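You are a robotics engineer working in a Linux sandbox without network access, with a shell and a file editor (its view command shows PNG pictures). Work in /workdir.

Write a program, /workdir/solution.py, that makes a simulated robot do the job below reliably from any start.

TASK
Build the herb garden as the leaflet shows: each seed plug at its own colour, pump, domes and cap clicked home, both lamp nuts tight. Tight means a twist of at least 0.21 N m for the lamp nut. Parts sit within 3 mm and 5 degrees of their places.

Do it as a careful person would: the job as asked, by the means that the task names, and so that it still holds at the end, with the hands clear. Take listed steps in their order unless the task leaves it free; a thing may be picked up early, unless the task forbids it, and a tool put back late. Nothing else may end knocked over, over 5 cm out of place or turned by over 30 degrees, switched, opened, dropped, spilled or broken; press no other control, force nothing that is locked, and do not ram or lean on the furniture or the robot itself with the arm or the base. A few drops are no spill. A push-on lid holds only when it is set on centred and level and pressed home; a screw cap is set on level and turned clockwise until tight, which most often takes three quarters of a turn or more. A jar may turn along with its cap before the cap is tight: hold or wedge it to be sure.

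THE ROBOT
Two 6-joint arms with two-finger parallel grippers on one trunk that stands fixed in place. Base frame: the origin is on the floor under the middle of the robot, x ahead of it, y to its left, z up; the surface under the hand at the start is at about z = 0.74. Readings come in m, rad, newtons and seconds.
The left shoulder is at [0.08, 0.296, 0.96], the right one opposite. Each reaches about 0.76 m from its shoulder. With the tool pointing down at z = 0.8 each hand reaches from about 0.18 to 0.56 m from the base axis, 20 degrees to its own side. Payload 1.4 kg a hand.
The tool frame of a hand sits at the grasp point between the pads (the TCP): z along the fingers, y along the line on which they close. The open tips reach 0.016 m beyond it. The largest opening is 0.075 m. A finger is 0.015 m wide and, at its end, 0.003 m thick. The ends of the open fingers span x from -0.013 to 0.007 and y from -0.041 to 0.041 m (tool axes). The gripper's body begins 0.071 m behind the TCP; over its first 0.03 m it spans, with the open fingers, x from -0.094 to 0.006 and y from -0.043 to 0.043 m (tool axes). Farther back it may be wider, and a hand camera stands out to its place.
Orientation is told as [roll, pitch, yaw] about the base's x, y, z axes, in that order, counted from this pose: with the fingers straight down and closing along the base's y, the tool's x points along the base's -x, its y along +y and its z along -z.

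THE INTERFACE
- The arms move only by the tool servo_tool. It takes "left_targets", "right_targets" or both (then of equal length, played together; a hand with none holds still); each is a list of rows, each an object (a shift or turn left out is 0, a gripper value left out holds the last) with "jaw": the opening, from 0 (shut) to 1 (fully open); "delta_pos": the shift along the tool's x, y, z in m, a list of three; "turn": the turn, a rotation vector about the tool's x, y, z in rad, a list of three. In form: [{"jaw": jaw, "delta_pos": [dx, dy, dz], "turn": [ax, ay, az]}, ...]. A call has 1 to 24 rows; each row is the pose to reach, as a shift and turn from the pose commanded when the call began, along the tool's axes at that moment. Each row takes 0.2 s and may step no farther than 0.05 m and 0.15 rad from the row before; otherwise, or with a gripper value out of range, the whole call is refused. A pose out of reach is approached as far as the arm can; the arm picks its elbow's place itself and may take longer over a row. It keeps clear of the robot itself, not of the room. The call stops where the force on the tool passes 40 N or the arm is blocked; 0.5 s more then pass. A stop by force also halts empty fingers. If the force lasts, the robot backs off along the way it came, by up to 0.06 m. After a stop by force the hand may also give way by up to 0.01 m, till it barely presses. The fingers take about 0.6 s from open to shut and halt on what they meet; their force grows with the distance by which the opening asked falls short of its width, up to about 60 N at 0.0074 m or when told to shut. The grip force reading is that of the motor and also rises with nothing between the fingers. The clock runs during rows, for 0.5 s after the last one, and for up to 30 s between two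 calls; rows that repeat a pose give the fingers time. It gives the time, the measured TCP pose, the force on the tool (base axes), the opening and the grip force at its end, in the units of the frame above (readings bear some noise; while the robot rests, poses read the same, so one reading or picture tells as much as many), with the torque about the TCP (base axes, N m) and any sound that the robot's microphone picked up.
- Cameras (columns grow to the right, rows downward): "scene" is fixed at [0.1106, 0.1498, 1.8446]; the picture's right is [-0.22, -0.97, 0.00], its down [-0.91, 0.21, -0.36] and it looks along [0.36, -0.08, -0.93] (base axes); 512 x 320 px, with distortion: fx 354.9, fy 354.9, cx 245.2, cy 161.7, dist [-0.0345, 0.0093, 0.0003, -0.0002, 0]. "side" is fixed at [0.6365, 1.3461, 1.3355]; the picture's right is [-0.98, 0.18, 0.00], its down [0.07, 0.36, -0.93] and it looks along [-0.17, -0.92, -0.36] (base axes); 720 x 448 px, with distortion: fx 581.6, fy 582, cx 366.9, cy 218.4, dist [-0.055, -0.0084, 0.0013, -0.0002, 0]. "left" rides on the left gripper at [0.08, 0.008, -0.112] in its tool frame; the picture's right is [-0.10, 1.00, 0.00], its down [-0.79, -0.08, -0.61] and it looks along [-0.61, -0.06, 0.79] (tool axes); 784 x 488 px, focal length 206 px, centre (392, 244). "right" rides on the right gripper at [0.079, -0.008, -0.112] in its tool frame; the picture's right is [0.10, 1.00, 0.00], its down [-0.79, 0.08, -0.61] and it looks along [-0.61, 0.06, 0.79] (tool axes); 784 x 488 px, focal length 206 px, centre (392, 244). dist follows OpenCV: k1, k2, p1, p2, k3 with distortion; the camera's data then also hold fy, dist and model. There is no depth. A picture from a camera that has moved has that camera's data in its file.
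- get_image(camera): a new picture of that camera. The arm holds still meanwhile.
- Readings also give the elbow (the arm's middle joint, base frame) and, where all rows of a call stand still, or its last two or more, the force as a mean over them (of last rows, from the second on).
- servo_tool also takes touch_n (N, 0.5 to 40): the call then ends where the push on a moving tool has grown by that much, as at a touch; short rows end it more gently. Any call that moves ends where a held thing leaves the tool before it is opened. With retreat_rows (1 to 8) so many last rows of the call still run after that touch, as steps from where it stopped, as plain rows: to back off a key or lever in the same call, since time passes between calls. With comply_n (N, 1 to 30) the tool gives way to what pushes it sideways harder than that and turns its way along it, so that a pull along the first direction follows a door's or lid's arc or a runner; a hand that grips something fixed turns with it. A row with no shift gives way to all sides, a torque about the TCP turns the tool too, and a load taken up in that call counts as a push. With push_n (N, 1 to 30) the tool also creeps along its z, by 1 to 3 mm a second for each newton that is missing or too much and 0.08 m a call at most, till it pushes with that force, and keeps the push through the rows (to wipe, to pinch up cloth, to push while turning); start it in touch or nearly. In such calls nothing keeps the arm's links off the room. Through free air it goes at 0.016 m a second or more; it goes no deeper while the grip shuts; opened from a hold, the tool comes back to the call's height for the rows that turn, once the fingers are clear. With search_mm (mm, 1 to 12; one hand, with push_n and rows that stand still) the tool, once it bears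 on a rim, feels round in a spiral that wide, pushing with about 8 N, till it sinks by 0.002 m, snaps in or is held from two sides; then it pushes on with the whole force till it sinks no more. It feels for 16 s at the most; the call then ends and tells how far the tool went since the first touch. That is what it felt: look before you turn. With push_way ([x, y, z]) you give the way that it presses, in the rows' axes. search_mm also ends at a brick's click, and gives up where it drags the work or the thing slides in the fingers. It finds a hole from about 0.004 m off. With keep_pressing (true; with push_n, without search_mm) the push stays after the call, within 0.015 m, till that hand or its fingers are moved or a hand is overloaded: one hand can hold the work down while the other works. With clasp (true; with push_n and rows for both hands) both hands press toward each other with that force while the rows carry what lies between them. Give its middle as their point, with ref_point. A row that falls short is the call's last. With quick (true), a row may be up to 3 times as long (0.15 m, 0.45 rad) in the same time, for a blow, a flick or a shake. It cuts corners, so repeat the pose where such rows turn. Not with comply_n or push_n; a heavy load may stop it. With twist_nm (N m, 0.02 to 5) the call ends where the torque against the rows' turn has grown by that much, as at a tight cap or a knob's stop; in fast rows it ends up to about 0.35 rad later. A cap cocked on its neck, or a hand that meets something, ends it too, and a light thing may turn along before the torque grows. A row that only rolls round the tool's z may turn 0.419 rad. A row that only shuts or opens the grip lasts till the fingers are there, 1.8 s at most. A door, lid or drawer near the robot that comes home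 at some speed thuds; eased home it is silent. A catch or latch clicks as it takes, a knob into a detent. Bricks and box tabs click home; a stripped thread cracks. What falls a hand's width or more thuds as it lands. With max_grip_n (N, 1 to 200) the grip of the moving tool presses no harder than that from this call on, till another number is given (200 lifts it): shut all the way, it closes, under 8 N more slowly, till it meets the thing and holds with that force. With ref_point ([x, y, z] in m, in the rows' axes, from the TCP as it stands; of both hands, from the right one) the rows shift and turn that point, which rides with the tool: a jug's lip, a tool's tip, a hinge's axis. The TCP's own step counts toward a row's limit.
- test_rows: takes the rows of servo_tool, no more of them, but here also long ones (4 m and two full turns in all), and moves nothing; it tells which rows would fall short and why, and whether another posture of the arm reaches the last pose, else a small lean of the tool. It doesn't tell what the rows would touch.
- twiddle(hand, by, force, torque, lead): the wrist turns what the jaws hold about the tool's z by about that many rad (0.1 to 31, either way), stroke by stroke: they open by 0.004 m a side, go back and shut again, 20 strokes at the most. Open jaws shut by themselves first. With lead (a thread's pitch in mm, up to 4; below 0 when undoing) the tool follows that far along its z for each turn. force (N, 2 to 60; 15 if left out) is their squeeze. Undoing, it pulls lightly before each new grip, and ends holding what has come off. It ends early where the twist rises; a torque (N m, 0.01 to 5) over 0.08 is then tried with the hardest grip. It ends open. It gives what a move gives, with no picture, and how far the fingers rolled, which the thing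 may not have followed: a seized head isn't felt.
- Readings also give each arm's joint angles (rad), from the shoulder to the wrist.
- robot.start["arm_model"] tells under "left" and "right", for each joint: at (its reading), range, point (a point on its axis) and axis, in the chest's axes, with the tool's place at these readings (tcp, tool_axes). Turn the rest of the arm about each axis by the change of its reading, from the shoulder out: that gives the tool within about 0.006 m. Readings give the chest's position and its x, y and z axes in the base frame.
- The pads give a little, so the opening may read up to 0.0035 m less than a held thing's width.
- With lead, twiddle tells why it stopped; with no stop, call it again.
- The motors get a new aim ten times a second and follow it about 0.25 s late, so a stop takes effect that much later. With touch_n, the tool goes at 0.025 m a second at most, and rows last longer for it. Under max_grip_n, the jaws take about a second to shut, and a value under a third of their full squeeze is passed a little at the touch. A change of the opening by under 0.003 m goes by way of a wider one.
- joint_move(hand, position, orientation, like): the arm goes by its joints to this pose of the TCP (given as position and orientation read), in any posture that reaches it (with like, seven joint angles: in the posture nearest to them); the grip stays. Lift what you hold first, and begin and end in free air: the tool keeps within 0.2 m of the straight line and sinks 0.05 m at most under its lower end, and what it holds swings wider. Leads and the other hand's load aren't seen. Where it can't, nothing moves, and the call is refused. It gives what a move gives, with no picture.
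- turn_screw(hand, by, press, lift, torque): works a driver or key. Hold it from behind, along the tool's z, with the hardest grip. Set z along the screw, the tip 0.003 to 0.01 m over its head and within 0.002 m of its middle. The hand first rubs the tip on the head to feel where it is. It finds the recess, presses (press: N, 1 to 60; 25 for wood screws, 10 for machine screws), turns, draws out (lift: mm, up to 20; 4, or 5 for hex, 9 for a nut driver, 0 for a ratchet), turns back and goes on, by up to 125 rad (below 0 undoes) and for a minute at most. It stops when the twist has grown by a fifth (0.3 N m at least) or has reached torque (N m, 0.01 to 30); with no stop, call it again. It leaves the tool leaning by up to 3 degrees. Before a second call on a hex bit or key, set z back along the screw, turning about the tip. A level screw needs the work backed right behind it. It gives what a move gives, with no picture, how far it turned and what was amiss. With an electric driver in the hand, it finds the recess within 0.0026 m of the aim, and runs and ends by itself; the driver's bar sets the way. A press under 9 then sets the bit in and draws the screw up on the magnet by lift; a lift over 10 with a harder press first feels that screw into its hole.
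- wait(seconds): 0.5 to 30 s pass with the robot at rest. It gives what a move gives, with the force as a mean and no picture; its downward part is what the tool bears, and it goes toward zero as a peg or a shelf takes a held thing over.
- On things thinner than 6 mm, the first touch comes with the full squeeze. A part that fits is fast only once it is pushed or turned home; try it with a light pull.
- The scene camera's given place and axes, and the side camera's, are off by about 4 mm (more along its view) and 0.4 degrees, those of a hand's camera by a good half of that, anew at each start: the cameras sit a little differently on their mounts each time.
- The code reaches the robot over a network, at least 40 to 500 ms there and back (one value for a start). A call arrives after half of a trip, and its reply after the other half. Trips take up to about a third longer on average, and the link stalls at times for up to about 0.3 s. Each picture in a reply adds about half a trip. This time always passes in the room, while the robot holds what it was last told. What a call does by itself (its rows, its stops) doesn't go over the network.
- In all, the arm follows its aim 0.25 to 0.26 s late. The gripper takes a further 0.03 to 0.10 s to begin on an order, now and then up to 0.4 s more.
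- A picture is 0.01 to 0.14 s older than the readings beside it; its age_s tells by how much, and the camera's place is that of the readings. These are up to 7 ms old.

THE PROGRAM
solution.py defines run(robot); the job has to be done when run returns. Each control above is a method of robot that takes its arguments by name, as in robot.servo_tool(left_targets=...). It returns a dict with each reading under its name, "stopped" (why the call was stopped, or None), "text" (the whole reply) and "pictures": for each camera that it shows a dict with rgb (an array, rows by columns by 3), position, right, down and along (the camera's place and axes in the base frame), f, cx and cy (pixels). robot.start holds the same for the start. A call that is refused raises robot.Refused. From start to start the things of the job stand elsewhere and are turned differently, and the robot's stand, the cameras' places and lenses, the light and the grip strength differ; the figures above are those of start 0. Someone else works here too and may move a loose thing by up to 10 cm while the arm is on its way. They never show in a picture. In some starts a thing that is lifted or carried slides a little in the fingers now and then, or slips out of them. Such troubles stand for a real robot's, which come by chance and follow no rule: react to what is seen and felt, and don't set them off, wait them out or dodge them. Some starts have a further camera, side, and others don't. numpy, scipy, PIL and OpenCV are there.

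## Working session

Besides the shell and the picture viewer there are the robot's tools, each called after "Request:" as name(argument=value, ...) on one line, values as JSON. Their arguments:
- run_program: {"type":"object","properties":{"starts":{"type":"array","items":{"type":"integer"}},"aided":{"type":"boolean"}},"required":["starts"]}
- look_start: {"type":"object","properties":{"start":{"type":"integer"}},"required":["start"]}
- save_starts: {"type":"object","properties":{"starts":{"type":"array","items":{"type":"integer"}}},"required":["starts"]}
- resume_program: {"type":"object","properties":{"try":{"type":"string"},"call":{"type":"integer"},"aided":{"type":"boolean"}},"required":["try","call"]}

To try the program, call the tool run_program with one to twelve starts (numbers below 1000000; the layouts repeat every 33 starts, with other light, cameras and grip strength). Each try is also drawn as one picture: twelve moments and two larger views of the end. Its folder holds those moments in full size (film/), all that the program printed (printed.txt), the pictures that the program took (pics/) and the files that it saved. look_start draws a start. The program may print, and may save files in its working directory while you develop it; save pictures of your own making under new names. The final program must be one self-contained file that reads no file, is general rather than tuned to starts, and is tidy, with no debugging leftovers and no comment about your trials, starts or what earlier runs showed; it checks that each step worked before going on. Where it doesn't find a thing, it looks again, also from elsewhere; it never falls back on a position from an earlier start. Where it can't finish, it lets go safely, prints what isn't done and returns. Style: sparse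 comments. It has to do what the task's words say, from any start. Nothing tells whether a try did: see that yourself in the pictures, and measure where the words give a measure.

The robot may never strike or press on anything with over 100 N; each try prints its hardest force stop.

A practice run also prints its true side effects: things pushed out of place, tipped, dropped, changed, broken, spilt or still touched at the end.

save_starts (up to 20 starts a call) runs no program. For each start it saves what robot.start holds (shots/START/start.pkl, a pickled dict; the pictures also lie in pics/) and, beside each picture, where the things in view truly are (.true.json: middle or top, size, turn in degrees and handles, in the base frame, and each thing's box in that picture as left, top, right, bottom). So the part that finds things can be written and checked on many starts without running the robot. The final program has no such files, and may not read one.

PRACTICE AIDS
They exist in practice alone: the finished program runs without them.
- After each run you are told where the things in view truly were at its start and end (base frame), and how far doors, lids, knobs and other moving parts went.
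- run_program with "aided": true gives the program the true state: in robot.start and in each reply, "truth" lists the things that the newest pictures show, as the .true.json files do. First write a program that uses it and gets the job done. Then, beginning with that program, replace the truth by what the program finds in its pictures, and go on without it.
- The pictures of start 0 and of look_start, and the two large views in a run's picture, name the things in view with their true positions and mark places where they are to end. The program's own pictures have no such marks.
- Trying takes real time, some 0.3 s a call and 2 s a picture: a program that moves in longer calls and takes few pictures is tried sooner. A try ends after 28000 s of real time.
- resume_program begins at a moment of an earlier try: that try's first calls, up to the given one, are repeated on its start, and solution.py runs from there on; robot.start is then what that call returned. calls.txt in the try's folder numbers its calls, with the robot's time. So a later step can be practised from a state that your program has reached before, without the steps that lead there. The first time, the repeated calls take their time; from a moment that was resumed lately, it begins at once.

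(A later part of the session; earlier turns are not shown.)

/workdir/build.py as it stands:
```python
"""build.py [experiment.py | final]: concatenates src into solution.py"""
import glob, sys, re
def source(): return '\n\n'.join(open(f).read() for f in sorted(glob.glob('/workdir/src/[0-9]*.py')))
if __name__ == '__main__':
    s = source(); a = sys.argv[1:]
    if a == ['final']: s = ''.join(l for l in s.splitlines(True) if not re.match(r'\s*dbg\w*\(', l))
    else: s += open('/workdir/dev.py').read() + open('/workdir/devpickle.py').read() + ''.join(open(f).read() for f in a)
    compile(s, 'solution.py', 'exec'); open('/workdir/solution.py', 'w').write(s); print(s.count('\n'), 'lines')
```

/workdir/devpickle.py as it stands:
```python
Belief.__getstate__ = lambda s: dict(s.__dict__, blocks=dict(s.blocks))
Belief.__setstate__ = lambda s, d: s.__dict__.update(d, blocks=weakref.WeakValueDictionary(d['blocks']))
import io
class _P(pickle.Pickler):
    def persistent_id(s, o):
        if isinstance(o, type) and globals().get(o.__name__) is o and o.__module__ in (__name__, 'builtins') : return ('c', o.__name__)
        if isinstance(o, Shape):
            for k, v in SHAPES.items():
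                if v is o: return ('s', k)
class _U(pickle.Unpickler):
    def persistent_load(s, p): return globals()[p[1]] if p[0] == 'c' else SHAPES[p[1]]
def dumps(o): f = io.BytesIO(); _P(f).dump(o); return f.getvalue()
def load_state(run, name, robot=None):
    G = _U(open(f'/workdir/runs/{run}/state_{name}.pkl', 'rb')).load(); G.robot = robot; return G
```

Request:
resume_program(try="029_start204", call=413)

```text
start 204: the program ran to its end; ended at 827 s after 124 calls; force stops 0; side effects: none; picture: runs/031_start204/film.png
truly, at the start (base frame, m): garden tank middle [0.553, -0.023, 0.775], turned -89.0 degrees; pod deck middle [0.468, 0.262, 0.751], turned 2.0 degrees; pod basket middle [0.359, 0.44, 0.764], turned 8.0 degrees; basil seed plug middle [0.426, -0.168, 0.77], turned 76.0 degrees; pod basket middle [0.308, 0.361, 0.764], turned 81.0 degrees; thyme seed plug middle [0.644, -0.241, 0.77], turned -35.0 degrees; pod basket middle [0.45, 0.458, 0.764], turned -138.0 degrees; dill seed plug middle [0.589, -0.254, 0.776], turned 117.0 degrees; pod basket middle [0.528, 0.439, 0.764], turned 142.0 degrees; chive seed plug middle [0.354, -0.342, 0.77], turned 162.0 degrees; lamp bar middle [0.291, 0.0, 0.748], turned -87.0 degrees; lamp post middle [0.508, -0.493, 0.835], turned -61.0 degrees; lamp post middle [0.582, -0.451, 0.835], turned -61.0 degrees; water pump middle [0.452, 0.055, 0.758], turned 91.0 degrees; pod dome middle [0.301, -0.403, 0.758], turned 34.0 degrees; pod dome middle [0.426, -0.352, 0.758], turned -101.0 degrees
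truly, at the end (base frame, m): garden tank middle [0.414, -0.003, 0.775], turned -90.0 degrees; pod deck middle [0.414, -0.003, 0.813], turned -90.0 degrees; pod basket middle [0.359, 0.44, 0.764], turned 8.0 degrees; basil seed plug middle [0.382, -0.437, 0.77], turned 36.0 degrees; pod basket middle [0.308, 0.361, 0.764], turned 81.0 degrees; thyme seed plug middle [0.644, -0.241, 0.77], turned -35.0 degrees; pod basket middle [0.45, 0.458, 0.764], turned -138.0 degrees; dill seed plug middle [0.589, -0.254, 0.776], turned 117.0 degrees; pod basket middle [0.528, 0.439, 0.764], turned 142.0 degrees; chive seed plug middle [0.354, -0.342, 0.77], turned 162.0 degrees; lamp bar middle [0.413, -0.001, 0.938], turned -90.0 degrees; lamp post middle [0.413, -0.168, 0.867], turned -1.0 degrees; lamp post middle [0.415, 0.164, 0.867], turned 87.0 degrees; water pump middle [0.414, -0.003, 0.766], turned 90.0 degrees; pod dome middle [0.301, -0.403, 0.758], turned 34.0 degrees; pod dome middle [0.426, -0.352, 0.758], turned -101.0 degrees
on.py", line 2449, in fit
    raise Mishap(f'the place of the {kind} cannot be reached')
<run_path>.Mishap: the place of the basket cannot be reached
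```

```bash
cd /workdir; grep -vE "look|approach|resync" runs/031*/dbg.txt | sed -E 's/ +/ /g; s/tilt.*//; s/nut at \[ ?[-0-9.]+ +[-0-9.]+ /gap /; s/; the comm.*//' | awk '/gap/{printf "%s ",$4;next}{print}' | cut -c1-190; cat /tmp/dry.txt
```

```text
[2 677s] MISHAP basil basket the place of the basket cannot be reached
[26 707s] TOUR missing []
[26 707s] MISHAP basil basket the place of the basket cannot be reached
[50 736s] TOUR missing []
[50 736s] MISHAP basil basket the place of the basket cannot be reached
[74 766s] TOUR missing []
[74 766s] MISHAP basil basket the place of the basket cannot be reached
[98 795s] TOUR missing []
[98 795s] MISHAP basil basket the place of the basket cannot be reached
[122 824s] TOUR missing []
[122 824s] MISHAP basil basket the place of the basket cannot be reached
[124 827s] Traceback (most recent call last):
 File "solution.py", line 2581, in run
 try: (globals().get('main') or _run)(_REC)
 ~~~~~~~~~~~~~~~~~~~~~~~~~~~~~~~^^^^^^
 File "solution.py", line 2603, in main
 G.build()
 ~~~~~~~^^
 File "solution.py", line 2508, in build
 self.done[step.name] = getattr(self, step.action)(*map(self.done.get, step.anchors), *step.arguments)
 ~~~~~~~~~~~~~~~~~~~~~~~~~~^^^^^^^^^^^^^^^^^^^^^^^^^^^^^^^^^^^^^^^^^^^^^^^^^^^^
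 File "solution.py", line 2449, in fit
 raise Mishap(f'the place of the {kind} cannot be reached')
<run_path>.Mishap: the place of the basket cannot be reached

[124 827s] cpu 6.335606908
```

```bash
cd /workdir; cat /tmp/dry.txt | tail -50; cat exp/n2.py; wc -l src/*
```

```text
def main(robot):
    G = load_state('029_start204', 'nut 2', robot); G.clicked = False
    for a in G.arms: G.stand_still(a, robot.start)
    nut = G.done['nut 1']; nut.local = raised(nut.local, -5.5 * MM)
    G.build()
   174 src/01_base.py
   176 src/02_belief.py
   124 src/03_solids.py
   103 src/04_parts.py
   200 src/05_view.py
    89 src/06_calib.py
   347 src/07_world.py
   201 src/08_arm.py
   189 src/09_motion.py
   172 src/10_grasps.py
   335 src/11_hands.py
   403 src/12_job.py
  2513 total
```

```bash
cd /workdir; cat src/12_job.py
```

```text
# ---------------------------------------------------------------- the job

Step = namedtuple('Step', 'name kind action anchors arguments', defaults=[(), ()])
SHOULDER = 149.7 * MM
BAR_THICKNESS = 15.7 * MM
# The twist that the wrist reads on a tight nut: what is asked, the joints' friction and a margin.
TIGHT = 0.21 + 0.12 + 0.15
SWAY = doubt(0, (0.2, 0.2, 0))


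def leaflet():
    """The steps in their order; a fitted part's seat is given in mm on the part that an earlier step fitted."""
    def fit(name, kind, anchor, *seat):
        return Step(name, kind, 'fit', [anchor], (kind, *seat))

    yield Step('tank within reach', 'tank', 'draw_tank')
    yield fit('pump', 'pump', 'tank within reach', (0, 0, 7.5), [Gate(62, 6), Gate(5.5, 0.7)], 20, CLICK)
    yield fit('deck', 'deck', 'tank within reach', (0, 0, 62), [Gate(20, 0.8)], 30)
    for herb, (_, x) in HERBS.items():
        yield fit(f'{herb} basket', 'basket', 'deck', (x, 0, -31.3), [Gate(35.8, 1.4)], 60)
    for herb in HERBS:
        yield fit(f'{herb} plug', herb, f'{herb} basket', (0, 0, 4.3), [Gate(44.7, 2.2), Gate(25.7, 1.3)], 70)
    for herb in HERBS:
        yield fit(f'{herb} dome', 'dome', f'{herb} basket', (0, 0, 39.8), [Gate(23.5, 2.5), Gate(9.1, 0.9)], 20, CLICK)
    yield fit('cap', 'cap', 'deck', (0, 0, 6.4), [Gate(16.4, 0.9)], 20, CLICK)
    for k, x in enumerate((-POST_X, POST_X), 1):
        yield fit(f'post {k}', 'post', 'tank within reach', (x, 0, 40), [Gate(29.4, 0.6)], 57, 6)
    yield Step('lamp bar', 'bar', 'mount_bar', ['post 1', 'post 2'])
    for k in (1, 2):
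        yield fit(f'nut {k}', 'nut', f'post {k}', (0, 0, 171), [Gate(3.5, 0.9, -2)], 40)
    yield Step('nuts tight', 'nut', 'tighten', ['nut 1', 'nut 2'])


def between(A, B, share):
    return A @ small(difference(A, B) * share)


class Gardener(Handler):
    """The steps of the leaflet."""

    def __init__(self, robot):
        super().__init__(robot)
        self.done = {}

    def ends(self, T):
        """For each arm, the sign of x at the end of a long part that is nearer to it."""
        return {arm: arm.sign * np.sign(T[1, 0]) for arm in self.arms}

    def workplace(self, tank):
        """The pose, straight ahead of which the way is free, in which both sockets are best reached."""
        fixed, options = self.obstacles(tank, *self.world.all(*SMALL)), []
        ahead = np.sign(tank.T[1, 0]) * 90
        for x, y, turn in itertools.product(np.arange(0.41, 0.56, 0.01), np.arange(-0.12, 0.17, 0.01), range(-9, 10, 3)):
            T = pose((x, y, TABLE), rz((ahead + turn) * DEG))
            far = max(norm((carry(T, EX * end * POST_X * MM) - shoulder(arm.side)[:3, 3])[:2])
                      for arm, end in self.ends(T).items())
            options.append((far + 0.001 * abs(turn), T))
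        bar = self.world.all('bar')
        for _, T in sorted(options, key=lambda option: option[0]):
            balls = np.array([shape_balls(between(tank.T, T, share), tank.shape) for share in (0.35, 0.7, 1)])
            if clearance(balls[-1], bar, 0) > 0.029 and clearance(balls, fixed, 0).min() > 0.008:
                return T
        raise Mishap('there is no room to draw the tank nearer')

    def end_holds(self, thing, way, places, without):
        """A hold for each arm, at its end of a long part, that serves all along a way, or None."""
        chosen, things = [], self.obstacles(thing, *without)
        for arm, end in self.ends(thing.T).items():
            holds = [hold for x, y in places
                     for hold in self.holds(thing, thing.T, range(-30, 51, 10), [arm], (end * x, y, 0), 0, without)]
            costs = [self.rate(arm, [T @ hold.G for T in way], hold.width + SPARE, 0, things, 0.04).max()
                     + 0.2 * self.rate(arm, [thing.T @ hold.G], hold.width + SPARE, 0, [thing])[0] for hold in holds]
            if min(costs, default=np.inf) == np.inf:
                return None
            chosen.append(holds[np.argmin(costs)])
        dbg('end holds', [hold.lean for hold in chosen])
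        return chosen

    def draw_tank(self):
        """Clears the way and draws the tank near enough to work on it with upright hands."""
        tank = self.world.the('tank')
        goal = self.workplace(tank)
        way = [between(tank.T, goal, share) for share in np.linspace(0, 1, 16)]
        movable = [thing for thing in self.world.all(*SMALL)
                   if clearance(shape_balls(thing.T, thing.shape), [tank], 0) > 0.01 or self.any_holds(thing, thing.T)]
        holds = self.end_holds(tank, way + [raised(goal, 0.04)], [(0.1655, y) for y in (-0.025, 0, 0.025)], movable)
        if not holds:
            raise Mishap('the tank is out of reach')
        dbg('tank goal', goal[:3, 3], yaw_of(goal) / DEG, [h.lean for h in holds])
        balls = np.vstack([shape_balls(T, tank.shape) for T in way]
                          + [arm_balls(h.arm, h.arm.reach(T @ h.G), h.width + SPARE) for T in way for h in holds])
        nuts = dict(zip(sorted(self.world.all('nut'), key=lambda nut: -nut.T[1, 3]), self.ends(goal).items()))
        for thing in sorted(movable, key=lambda thing: -thing.shape.high[2]):
            kept = [goal] + [pose(-0.06 * EX) @ goal] * (thing in nuts)
            room = min(clearance(shape_balls(T, tank.shape), [thing], 0) for T in kept)
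            if clearance(balls, [thing], 0) < 0.008 or room < (0.029 if thing in nuts else 0.015):
                puts = []
                if thing in nuts:
                    arm, end = nuts[thing]
                    puts = self.holds(thing, goal @ pose((end * POST_X * MM, 0, 0.21)), LEANS[:4], [arm])
                hold, T = self.plan(thing, puts, [Posed(T, tank.shape) for T in way + kept])
                self.pick(thing, hold)
                self.deliver(self.set_down, hold.arm, T)
        dbg_save(self, 'cleared')
        self.grasp(tank, *holds)
        grips = {arm: inv(tank.T) @ arm.T for arm in self.arms}
        self.follow({arm: [arm.solve(T @ G) for T in way] for arm, G in grips.items()})
        beyond = dict.fromkeys(grips, 0)
        for _ in range(3):
            misses = {arm: (carry(goal @ G, PAD) - carry(arm.T, PAD)) * (1, 1, 0) for arm, G in grips.items()}
            dbg('  dragged', *[miss / MM for miss in misses.values()])
            if max(map(norm, misses.values())) < 7 * MM:
                break
            beyond = {arm: np.clip(beyond[arm] + 0.8 * misses[arm], -0.04, 0.04) for arm in grips}
            self.follow({arm: list(np.linspace(arm.aim, arm.solve(pose(beyond[arm]) @ goal @ G), 5)[1:])
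                         for arm, G in grips.items()})
        self.jaws(self.arms, holds[0].width + SPARE)
        tank.local = goal
        tank.forget(doubt((8, 5, 0.2), (0.05, 0.05, 2)))
        self.rise(self.arms, 0.04)
        for arm in self.arms:
            self.confirm(arm, tank)
        self.world.changed |= len(movable) < len(self.world.all(*SMALL))
        dbg('tank', difference(goal, tank.T) / doubt(1, 1))
        return tank

    def mount_bar(self, *posts):
        """Lays the bar over both studs, with a hand at each of its holes."""
        def seat():
            a, b = (carry(post.T, EZ * SHOULDER) for post in posts)
            return pose((a + b) / 2, rz(yaw + wrap(np.arctan2(b[1] - a[1], b[0] - a[0]) - yaw, np.pi)))

        def over(height):
            T = raised(seat(), height)
            return pose(T[:3, 3], ry(-tilt * height / 0.04) @ T[:3, :3])

        def poses(T):
            return {arm: T @ inv(local) for arm, local in in_hand.items()}

        def bring(way):
            self.follow({arm: [arm.solve(poses(T)[arm]) for T in way] for arm in self.arms})

        def sight(anew=True):
            aims = {}
            for arm, end in self.ends(bar.T).items():
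                post = max(posts, key=lambda post: arm.sign * post.T[1, 3])
                bar.parent, bar.local = arm, in_hand[arm]
                if anew:
                    bar.forget(0)
                    bar.loosen(doubt((1.5, 0.4, 1.5), (1, 1.5, 1)), arm.T)
                    post.loosen(SWAY)
                    self.confirm(arm, post, bar)
                    in_hand[arm] = bar.local
                aims[arm] = Aim(carry(bar.T, EX * end * POST_X * MM), carry(post.T, EZ * post.shape.high[2]), 0)
            along = bar.T[:3, 0]
            excess = np.array([(mark - point) @ along for point, mark, _ in aims.values()])
            return {arm: aim._replace(mark=aim.mark - along * extra)
                    for (arm, aim), extra in zip(aims.items(), excess - excess.mean())}

        bar = self.world.the('bar')
        origin, yaw = bar.T, yaw_of(bar.T)
        for tilt in np.array([0, 3, 6, 9, 13]) * DEG:
            before = raised(between(origin, over(0.04), 0.3), 0.7 * (over(0.04) - origin)[2, 3])
            way = [between(A, B, share) for A, B in ((origin, before), (before, over(0.04)))
                   for share in np.linspace(0.1, 1, 10)]
            holds = self.end_holds(bar, way, [(x, 0) for x in (0.155, 0.17)], [])
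            if holds:
                break
        else:
            raise Mishap('the bar cannot be lifted over the posts')
        dbg('tilt', tilt / DEG)
        self.grasp(bar, *holds)
        in_hand = {hold.arm: inv(hold.G) for hold in holds}
        self.left.held = self.right.held = bar
        try:
            for part in (way[:2], way[2:10], way[10:]):
                bring(part)
                sight()
            self.approach(poses(over(0.032)), 5 * MM, 3 * MM)
            self.enter(sight, Gate(25, 1.1))
            self.glide(poses(over(-MM)), 0.004)
            studs = [(aim.mark - aim.point)[2] for aim in sight().values()]
            dbg('studs', np.array(studs) / MM)
            if min(studs) < BAR_THICKNESS + 4 * MM:
                raise Mishap('the bar does not come down onto the posts')
        except Mishap:
            self.play({arm: [arm.q] for arm in self.arms})
            reached = np.argmin([norm((poses(T)[self.left] - self.left.T)[:3, 3]) for T in way])
            self.glide(poses(way[reached]), 0.006)
            bring(way[reached::-1] + [origin])
            raise
        self.left.held = self.right.held = None
        bar.parent, bar.local = posts[0].parent, inv(posts[0].parent.T) @ seat()
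        bar.forget(doubt((0.8, 0.8, 0.15), (0.5, 0.05, 0.25)))
        self.jaws(self.arms, holds[0].width + SPARE)
        self.rise(self.arms, 0.035)
        for arm in self.arms:
            self.look(arm, bar)
        dbg('bar', difference(seat(), bar.T) / doubt(1, 1))
        return bar

    def gap_under(self, arm, nut):
        """Looks how high a nut on its stud stands over the bar."""
        bar = self.world.the('bar')
        bar.loosen(doubt((0.5, 0.5, 0), (0.2, 0, 0.2)))
        nut.parent.loosen(SWAY)
        nut.loosen(doubt((0.2, 0.2, 0.8), 0))
        self.confirm(arm, bar, nut)
        x, y, z = (inv(bar.T) @ nut.T)[:3, 3]
        dbg('  nut at', np.array([abs(x) - POST_X * MM, y, z - BAR_THICKNESS]) / MM, 'tilt', (inv(bar.T) @ nut.T)[:2, 2] / DEG)
        return z - BAR_THICKNESS

    def start_nut(self, arm, seat):
        """Sets a nut on its stud, turns it into the thread and tries it with a light pull."""
        nut, bar = arm.held, self.world.the('bar')
        self.thread(arm, seat)
        axis, way = pose(nut.T[:3, 3]), [arm.q]
        for k in range(1, 20):
            T = raised(axis @ pose(R=rz(-0.1 * k)) @ inv(axis) @ arm.T, -2 * MM)
            if arm.reach(raised(T, 0.02), 0.04) is None or arm.reach(T) is None:
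                break
            way.append(arm.solve(T))
        self.play({arm: arm.lead(way + way[-1:])})
        down = arm.T
        dbg('  first stroke', len(way), arm.twist, (nut.T - seat.T)[:3, 3] / MM)
        self.play({arm: arm.lead(arm.line(raised(down, CLEAR), 0.002))})
        covariance = np.diag(doubt((1.5, 1.5, 3), (1, 1, 0.4)) ** 2)
        seen = fit([self.picture(arm)], raised(bar.T, 2 * MM), bar.shape, covariance, self.world.scene(bar))
        gap = (inv(seen.T) @ nut.T)[2, 3] - BAR_THICKNESS
        dbg('  pulled', (arm.T - down)[:3, 3] / MM, 'gap %.1f' % (gap / MM), seen.support, difference(bar.T, seen.T) / doubt(1, 1))
        if gap > 11 * MM or not self.still_holds(arm):
            raise Mishap('the nut has not caught its thread')
        self.press(arm, down, axis[:3, 3], [6])
        self.release(arm)

    def swing(self, arm, nut):
        """The grips on a nut along the longest clockwise turn that an arm can give it."""
        things, runs = self.obstacles(nut, *self.world.all('bar', 'post')), []
        for lean in (15, 25, 35):
            grips = [grasp_pose('nut', lean, azimuth) for azimuth in range(175, -180, -7)]
            costs = self.rate(arm, [pose(nut.T[:3, 3]) @ G for G in grips], 0.055, 0.03, things)
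            runs += [[G for G, _ in run] for free, run in itertools.groupby(zip(grips, costs < np.inf), lambda e: e[1])
                     if free]
        best = max(runs, key=lambda run: min(len(run), 26), default=[])[:26]
        if len(best) < 6:
            raise Mishap('there is no room to turn the nut')
        return best

    def stroke(self, nuts, swings):
        """Grips nuts, turns them till they resist and swings the open hands back. Tells the twist that each took at first."""
        poses = {arm: [pose(nut.T[:3, 3]) @ G for G in swings[arm]] for arm, nut in nuts.items()}
        self.approach({arm: way[0] for arm, way in poses.items()}, 2 * MM, 2 * MM)
        self.shut(nuts, 50)
        if min(arm.width for arm in nuts) < 0.024:
            raise Mishap('the fingers did not close on the nut')
        ways = {arm: [arm.solve(raised(T, -0.5 * MM)) for T in way] for arm, way in poses.items()}
        self.play({arm: arm.lead(way[:2]) for arm, way in ways.items()})
        twists = {arm: arm.twist for arm in nuts}
        loose = {arm: arm.lead(way[2:]) for arm, way in ways.items() if twists[arm] < TIGHT}
        if loose:
            self.play(loose, twist_nm=float(np.clip(0.4 - max(twists[arm] for arm in loose), 0.08, 0.25)))
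        dbg('  stroke', [(arm.side[0], twists[arm], arm.twist, round(arm.width / MM, 1)) for arm in nuts])
        self.jaws(nuts, 0.055)
        backs = {arm: way[np.argmax([T[:3, 1] @ arm.T[:3, 1] for T in way])::-2] + way[:1] for arm, way in poses.items()}
        self.follow({arm: [arm.solve(raised(T, 5 * MM)) for T in way] for arm, way in backs.items()}, quick=True)
        return twists

    def tighten(self, *nuts):
        """Turns both nuts, stroke by stroke, till they bear on the bar and take the twist that is asked."""
        loose = {self.nearer(nut.T): nut for nut in nuts}
        swings = {arm: self.swing(arm, nut) for arm, nut in loose.items()}
        self.go({arm: arm.solve(raised(pose(nut.T[:3, 3]) @ swings[arm][0], 0.025)) for arm, nut in loose.items()}, 0.055)
        for _ in range(10 + 400 // min(map(len, swings.values()))):
            gaps = {arm: self.gap_under(arm, nut) for arm, nut in loose.items()}
            for arm, twist in self.stroke(loose, swings).items():
                if twist >= TIGHT and gaps[arm] > 3 * MM:
                    raise Mishap('a nut jams before it reaches the bar')
                if twist >= TIGHT:
                    del loose[arm]
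                    self.rise([arm], 0.03)
            if not loose:
                return nuts[0]
        raise Mishap('a nut does not get tight')

    def nearer(self, T):
        """The arm on whose side of the tank a pose lies."""
        return self.left if T[1, 3] > self.world.the('tank').T[1, 3] else self.right

    def still_holds(self, arm):
        return arm.held and arm.width > min(GRIPS[arm.held.kind].widths.values()) * MM - 5 * MM

    def deliver(self, put, arm, place):
        """Puts a held part somewhere, and tries again as long as it stays in the hand."""
        for tries_left in (2, 1, 0):
            try:
                return put(arm, place)
            except Mishap as mishap:
                dbg('MISHAP in hand', mishap)
                self.play({arm: [arm.q]})
                if not (tries_left and self.still_holds(arm)):
                    raise
                self.rise([arm], max(0.02, self.sunken(arm.held) + 0.012))
                arm.held.loosen(doubt((3, 0.3, 3), (1, 6, 1)), arm.T)
                self.confirm(arm, arm.held)

    def fit(self, anchor, kind, *place):
        """Fetches a part, regripping it on the way if need be, and fits it."""
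        seat = self.world.expected = Seat(anchor, kind, *place)
        loose = [thing for thing in self.world.all(kind) if thing not in self.done.values()]
        if not loose:
            raise Mishap(f'no {kind} is to be found')
        thing = min(loose, key=lambda thing: norm(thing.middle - seat.T[:3, 3]) / self.world.trust(kind, thing.T) ** 3)
        for _ in range(5):
            puts = self.holds(thing, seat.T, seat.leans, [self.nearer(seat.T)] * (kind in ('post', 'nut')), rise=seat.overhead)
            puts = [put for put in puts if kind != 'post' or put.azimuth % 180 == 90]
            if not puts:
                raise Mishap(f'the place of the {kind} cannot be reached')
            if seat.bears(thing, *NEARLY * (seat.force == CLICK)) and self.world.trust(kind, thing.T) == 1:
                arm = puts[0].arm
                self.go({arm: arm.solve(raised(seat.T @ puts[0].G, hover_height(kind)))}, puts[0].width + SPARE)
                break
            hold, T = self.plan(thing, puts)
            arm = hold.arm
            self.pick(thing, hold)
            if T is None:
                self.deliver(self.start_nut if kind == 'nut' else self.insert, arm, seat)
                break
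            self.deliver(self.set_down, arm, T)
        else:
            raise Mishap(f'no grip on the {kind} serves to fit it')
        self.secure(arm, thing, seat)
        self.world.expected, self.clicked = None, False
        return thing

    def let_go(self):
        """Sets down what the hands still hold, opens them and lifts them clear."""
        self.play({arm: [arm.q] for arm in self.arms})
        for arm in self.arms:
            thing = arm.held
            if self.still_holds(arm) and thing.kind != 'bar':
                with contextlib.suppress(Mishap):
                    self.rise([arm], max(0.02, self.sunken(thing) + 0.012))
                for place in itertools.islice(self.spots(thing, [arm], []), 6):
                    with contextlib.suppress(Mishap):
                        if self.still_holds(arm):
                            self.set_down(arm, pose(place) @ resting(thing.kind, levelled(thing.kind, thing.T)[:3, :3]))
            if arm.held:
                self.world.lose(arm.held)
                arm.held = None
        shut = [arm for arm in self.arms if arm.shut]
        if shut:
            self.jaws(shut, max(arm.width for arm in shut) + SPARE)
        with contextlib.suppress(Mishap):
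            self.rise(self.arms, 0.03)

    def left_to_do(self):
        things = self.world.things if self.world else []
        return [step for step in leaflet() if self.done.get(step.name) not in things]

    def build(self):
        """Works through the leaflet; after a mishap it lets go, looks round again and takes the step anew."""
        failures, surprises = Counter(), 0
        while self.left_to_do():
            step = self.left_to_do()[0]
            try:
                if not self.world:
                    self.survey()
                    dbg_save(self, 'survey')
                elif self.world.changed:
                    known = list(self.world.things)
                    self.resurvey(step.kind)
                    for thing in self.world.all('post', *SMALL):
                        if thing not in known and not thing.parent:
                            self.inspect(thing)
                else:
                    self.done[step.name] = getattr(self, step.action)(*map(self.done.get, step.anchors), *step.arguments)
                    self.left.troubles, self.right.troubles, surprises = [], [], 0
                    dbg_save(self, step.name)
            except Mishap as mishap:
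                dbg('MISHAP', step.name, mishap)
                surprises += isinstance(mishap, Surprise)
                if isinstance(mishap, Surprise) and surprises % 4:
                    continue
                failures[step.name] += 1
                for arm in self.arms:
                    arm.troubles.append(arm.q)
                self.let_go()
                if failures[step.name] > 5:
                    raise
                if self.world:
                    self.world.changed = True


def run(robot):
    gardener = Gardener(robot)
    try:
        gardener.build()
    except (Mishap, robot.Refused) as mishap:
        print(f'Stopped: {mishap}. Not done:', ', '.join(step.name for step in gardener.left_to_do()))
    with contextlib.suppress(Mishap, robot.Refused):
        if gardener.left.shut or gardener.right.shut:
            gardener.let_go()
        gardener.withdraw(gardener.arms)
```

```bash
cd /workdir; ps aux | grep -c fake; cat dry.sh; cat /tmp/dry.txt; sed -i "s/    G.build()/    G.tighten(G.done['nut 1'], G.done['nut 2']); G.withdraw(G.arms)/" exp/n2.py; python build.py exp/n2.py
```

```text
6
#!/bin/bash
cat ${1:-exp/layouts.txt} | xargs -P2 -n3 timeout 400 python exp/fake.py 2>&1 | sed -E 's/basket/bk/g; s/basil|thyme|dill|chive/pl/g; s/dome/do/g; s/0[0-9][0-9]_start//; s/ T-?[0-5]\b//g' > /tmp/fake.txt
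grep -A1 -E "MISHAP|Error" /tmp/fake.txt | cut -c1-300
awk '/ sim /{n=0;t="";for(i=1;i<=NF;i++){if($i=="v")n++;if($i~/^T/)t=t" "$(i-1)$i;if($i~/:[lr](4[48]|5[258]|6[02])$/)t=t" "$i};printf "%s c%s v%d%s; ",$1,$5,n,t}' /tmp/fake.txt
2603 lines
```

Request:
resume_program(try="029_start204", call=413)

```text
start 204: the program ran to its end; ended at 910 s after 145 calls; force stops 0; side effects: none; picture: runs/032_start204/film.png
truly, at the start (base frame, m): garden tank middle [0.553, -0.023, 0.775], turned -89.0 degrees; pod deck middle [0.468, 0.262, 0.751], turned 2.0 degrees; pod basket middle [0.359, 0.44, 0.764], turned 8.0 degrees; basil seed plug middle [0.426, -0.168, 0.77], turned 76.0 degrees; pod basket middle [0.308, 0.361, 0.764], turned 81.0 degrees; thyme seed plug middle [0.644, -0.241, 0.77], turned -35.0 degrees; pod basket middle [0.45, 0.458, 0.764], turned -138.0 degrees; dill seed plug middle [0.589, -0.254, 0.776], turned 117.0 degrees; pod basket middle [0.528, 0.439, 0.764], turned 142.0 degrees; chive seed plug middle [0.354, -0.342, 0.77], turned 162.0 degrees; lamp bar middle [0.291, 0.0, 0.748], turned -87.0 degrees; lamp post middle [0.508, -0.493, 0.835], turned -61.0 degrees; lamp post middle [0.582, -0.451, 0.835], turned -61.0 degrees; water pump middle [0.452, 0.055, 0.758], turned 91.0 degrees; pod dome middle [0.301, -0.403, 0.758], turned 34.0 degrees; pod dome middle [0.426, -0.352, 0.758], turned -101.0 degrees
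truly, at the end (base frame, m): garden tank middle [0.414, -0.002, 0.775], turned -90.0 degrees; pod deck middle [0.414, -0.003, 0.813], turned -90.0 degrees; pod basket middle [0.359, 0.44, 0.764], turned 8.0 degrees; basil seed plug middle [0.382, -0.437, 0.77], turned 36.0 degrees; pod basket middle [0.308, 0.361, 0.764], turned 81.0 degrees; thyme seed plug middle [0.644, -0.241, 0.77], turned -35.0 degrees; pod basket middle [0.45, 0.458, 0.764], turned -138.0 degrees; dill seed plug middle [0.589, -0.254, 0.776], turned 117.0 degrees; pod basket middle [0.528, 0.439, 0.764], turned 142.0 degrees; chive seed plug middle [0.354, -0.342, 0.77], turned 162.0 degrees; lamp bar middle [0.414, -0.002, 0.938], turned -90.0 degrees; lamp post middle [0.413, -0.168, 0.867], turned -3.0 degrees; lamp post middle [0.415, 0.163, 0.867], turned 87.0 degrees; water pump middle [0.414, -0.002, 0.766], turned 90.0 degrees; pod dome middle [0.301, -0.403, 0.758], turned 34.0 degrees; pod dome middle [0.426, -0.352, 0.758], turned -101.0 degrees
```

```bash
cd /workdir; cat runs/032_start204/printed.txt | tail; grep -E "stroke|nut at|MISHAP" runs/032_start204/dbg.txt | cut -c1-200
```

```text
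[4 682s]   nut at [-0.62  -1.026  0.572] tilt [ 0.501 -0.158]
[5 682s]   nut at [ 0.585 -0.314  7.375] tilt [0.012 0.144]
[9 691s]   stroke [('l', 0.09, 0.06, 28.1), ('r', 0.06, 0.05, 27.9)]
[12 695s]   nut at [ 0.232 -0.998  0.333] tilt [ 0.599 -0.265]
[13 695s]   nut at [ 0.808 -0.359  7.164] tilt [-0.6   -0.024]
[20 708s]   stroke [('l', 0.07, 0.1, 27.8), ('r', 0.09, 0.07, 28.6)]
[23 712s]   nut at [ 0.091 -1.337 -0.137] tilt [ 0.611 -0.377]
[24 712s]   nut at [ 1.182 -1.409  6.995] tilt [-0.904 -0.023]
[31 721s]   stroke [('l', 0.11, -0.1, 28.2), ('r', 0.09, 0.11, 28.4)]
[34 723s]   nut at [ 0.328 -1.57  -0.422] tilt [ 0.543 -0.374]
[35 723s]   nut at [0.065 0.561 6.657] tilt [-0.824  0.035]
[44 740s]   stroke [('l', 0.69, 0.23, 28.3), ('r', 0.1, 0.05, 29.0)]
[48 745s]   nut at [ 0.396 -0.905  5.993] tilt [-1.053  0.052]
[52 754s]   stroke [('r', 0.07, 0.06, 28.9)]
[55 758s]   nut at [0.398 0.281 5.45 ] tilt [-1.177  0.159]
[59 766s]   stroke [('r', 0.08, 0.02, 28.2)]
[62 770s]   nut at [0.565 0.755 4.838] tilt [-1.428  0.315]
[66 778s]   stroke [('r', 0.09, 0.06, 27.7)]
[69 783s]   nut at [0.426 0.369 4.461] tilt [-1.535  0.274]
[73 791s]   stroke [('r', 0.08, 0.09, 28.3)]
[76 795s]   nut at [0.367 0.009 3.92 ] tilt [-1.618  0.197]
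[81 804s]   stroke [('r', 0.09, 0.07, 28.7)]
[84 809s]   nut at [ 0.485 -0.345  3.572] tilt [-1.75   0.166]
[89 818s]   stroke [('r', 0.04, 0.05, 28.7)]
[92 822s]   nut at [-0.017 -0.378  2.788] tilt [-1.598  0.132]
[96 831s]   stroke [('r', 0.07, 0.09, 28.0)]
[99 835s]   nut at [ 0.4   -0.617  2.348] tilt [-1.804  0.207]
[103 843s]   stroke [('r', 0.07, 0.1, 28.3)]
[106 847s]   nut at [ 0.737 -0.479  1.918] tilt [-1.917  0.169]
[111 857s]   stroke [('r', 0.06, 0.05, 28.7)]
[114 861s]   nut at [-0.356 -0.084  1.518] tilt [-1.628  0.199]
[118 869s]   stroke [('r', 0.07, 0.08, 28.9)]
[121 874s]   nut at [0.369 0.23  0.758] tilt [-1.885  0.2  ]
[125 882s]   stroke [('r', 0.08, 0.07, 27.7)]
[128 886s]   nut at [-0.665  0.385  0.083] tilt [-1.637  0.142]
[134 893s]   stroke [('r', 0.09, 0.03, 27.5)]
[137 896s]   nut at [-1.137  0.489 -0.236] tilt [-1.433  0.183]
[141 901s]   stroke [('r', 0.64, 0.64, 28.2)]
```

View /workdir/runs/032_start204/film.png

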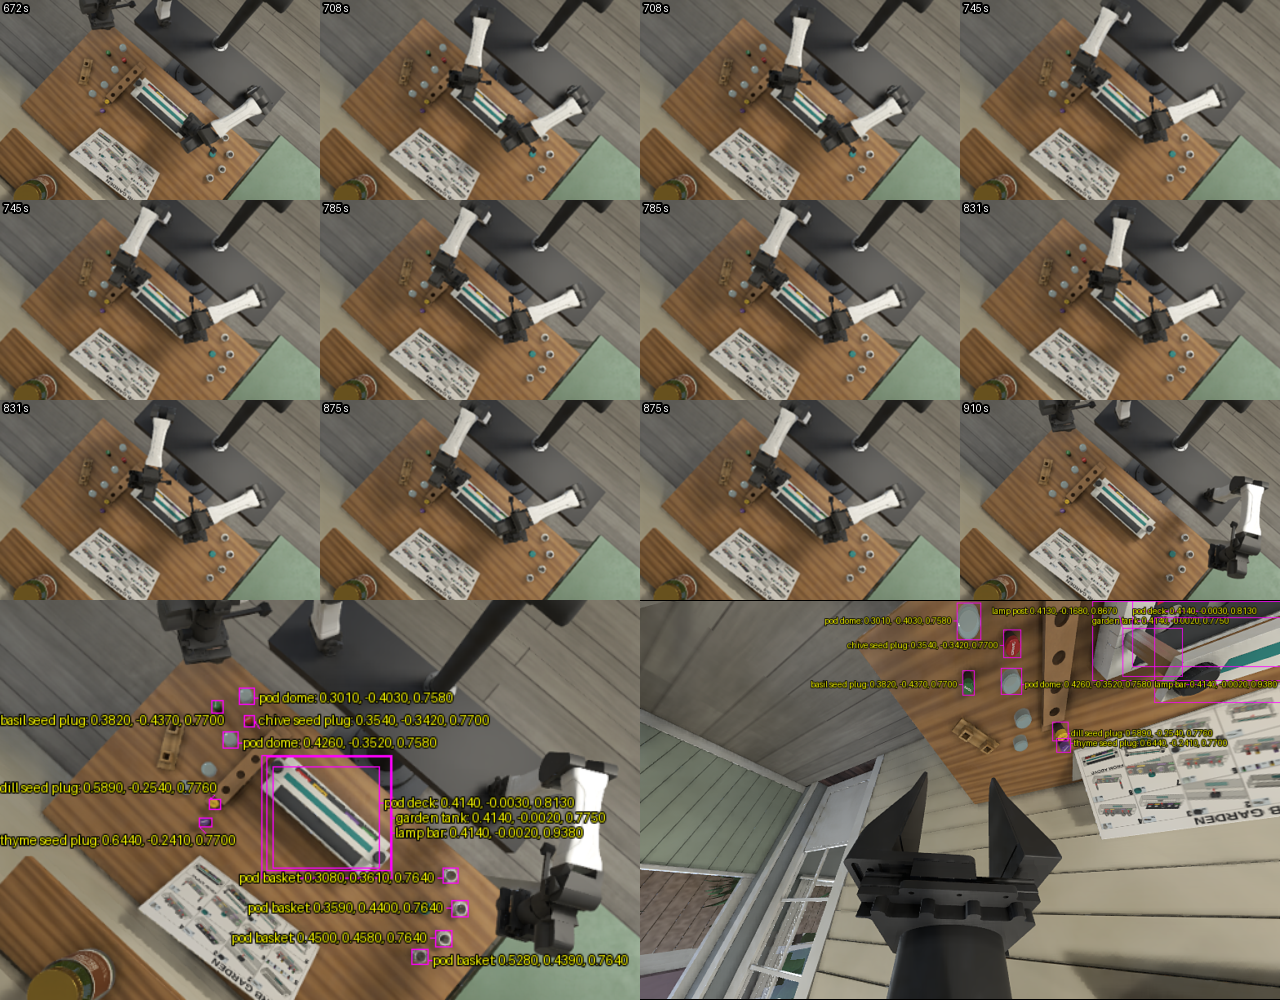

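```bash
cd /workdir; ps aux | grep fake | head -5; cat /tmp/dry.txt; cat exp/smoke.py; python build.py exp/smoke.py
```

```text
agent    11935  0.0  0.0   4320  2700 ?        S    22:51   0:00 grep fake
MISHAP a pose is out of reach ['build:387', 'build:376', 'fit:328', 'deliver:296', 'set_down:167', 'lower:144', 'approach:53', 'glide:136', 'line:96', 'solve:85']
108 sim 467 cpu 6 [0.41 0.05] [10, 10] pl:r10 v pump:l10 v cap:l10 v nut:l10 v nut:r10 v pump:l10 deck:l10 bk:l10 bk:l50 bk:l10 bk:l20 pl:l10 pl:r30 pl:r10 pl:r10 do:r10 v v v
--
MISHAP a pose is out of reach ['build:387', 'build:376', 'mount_bar:181', 'glide:136', 'line:96', 'solve:85']
116 sim 801 cpu 15 [ 0.51 -0.  ] [30, 30] bk:l10 v pump:l10 v cap:l20 v nut:r20 v nut:r20 v T-7 pump:l20 deck:l30 bk:l10 bk:l20 bk:l30 bk:l40 pl:r40 pl:r40 pl:r57 pl:r20 do:r10 v do:l10 do:r20 v do:l20 do:r40 T-8 v do:r20 do:r10 cap:l20 post:r20 v post:l40 post:r40 [10, 10]
--
MISHAP the bar cannot be lifted over the posts ['build:387', 'build:376', 'mount_bar:170']
124 sim 765 cpu 13 [ 0.46 -0.  ] [20, 10] pump:l10 v cap:r10 v nut:r10 v nut:l20 v pump:l10 deck:l50 v deck:r20 bk:l10 bk:l10 bk:l20 bk:l30 pl:r40 pl:r30 pl:r10 pl:r10 do:r10 v do:l10 do:r20 do:r10 do:r30 v do:r10 cap:r20 post:r40 v post:l50 post:r20
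--
MISHAP the do cannot be gripped where it is ['build:387', 'build:376', 'fit:322', 'plan:149', 'stretch:143']
127 sim 568 cpu 10 [0.48 0.07] [10, 20] pump:l10 v cap:l10 v nut:r20 v nut:l10 v pump:l10 deck:l10 bk:l30 bk:l10 bk:l20 bk:l30 pl:r50 pl:r40 pl:r30 pl:r20 do:r10 v do:l10 do:r20 T-8 v do:l10 do:r20
1 c14 v8; 21 c15 v7; 3 c17 v10; 10 c16 v9; 4 c13 v6; 0 c19 v10; 72 c14 v8; 106 c14 v9; 108 c6 v8; 8 c15 v9; 35 c15 v9; 71 c14 v6 deck:l10T-6; 110 c14 v6; 111 c11 v7; 112 c17 v9; 113 c14 v9; 114 c17 v9; 115 c16 v7; 116 c15 v9 vT-7 do:r40T-8; 117 c15 v8; 118 c14 v6 deck:l10T-6; 119 c14 v7; 121 c15 v9; 122 c14 v8; 123 c15 v10 do:r10T-9; 124 c13 v8; 125 c15 v9; 126 c17 v10; 127 c10 v6 do:r20T-8; 128 c13 v6 vT-7; 178 c17 v9; 129 c14 v6; 130 c17 v7 deck:l10T-6; 131 c11 v8; 
def main(robot):
    global _CAP
    _CAP = 100
    Gardener(robot).build()
2602 lines
```

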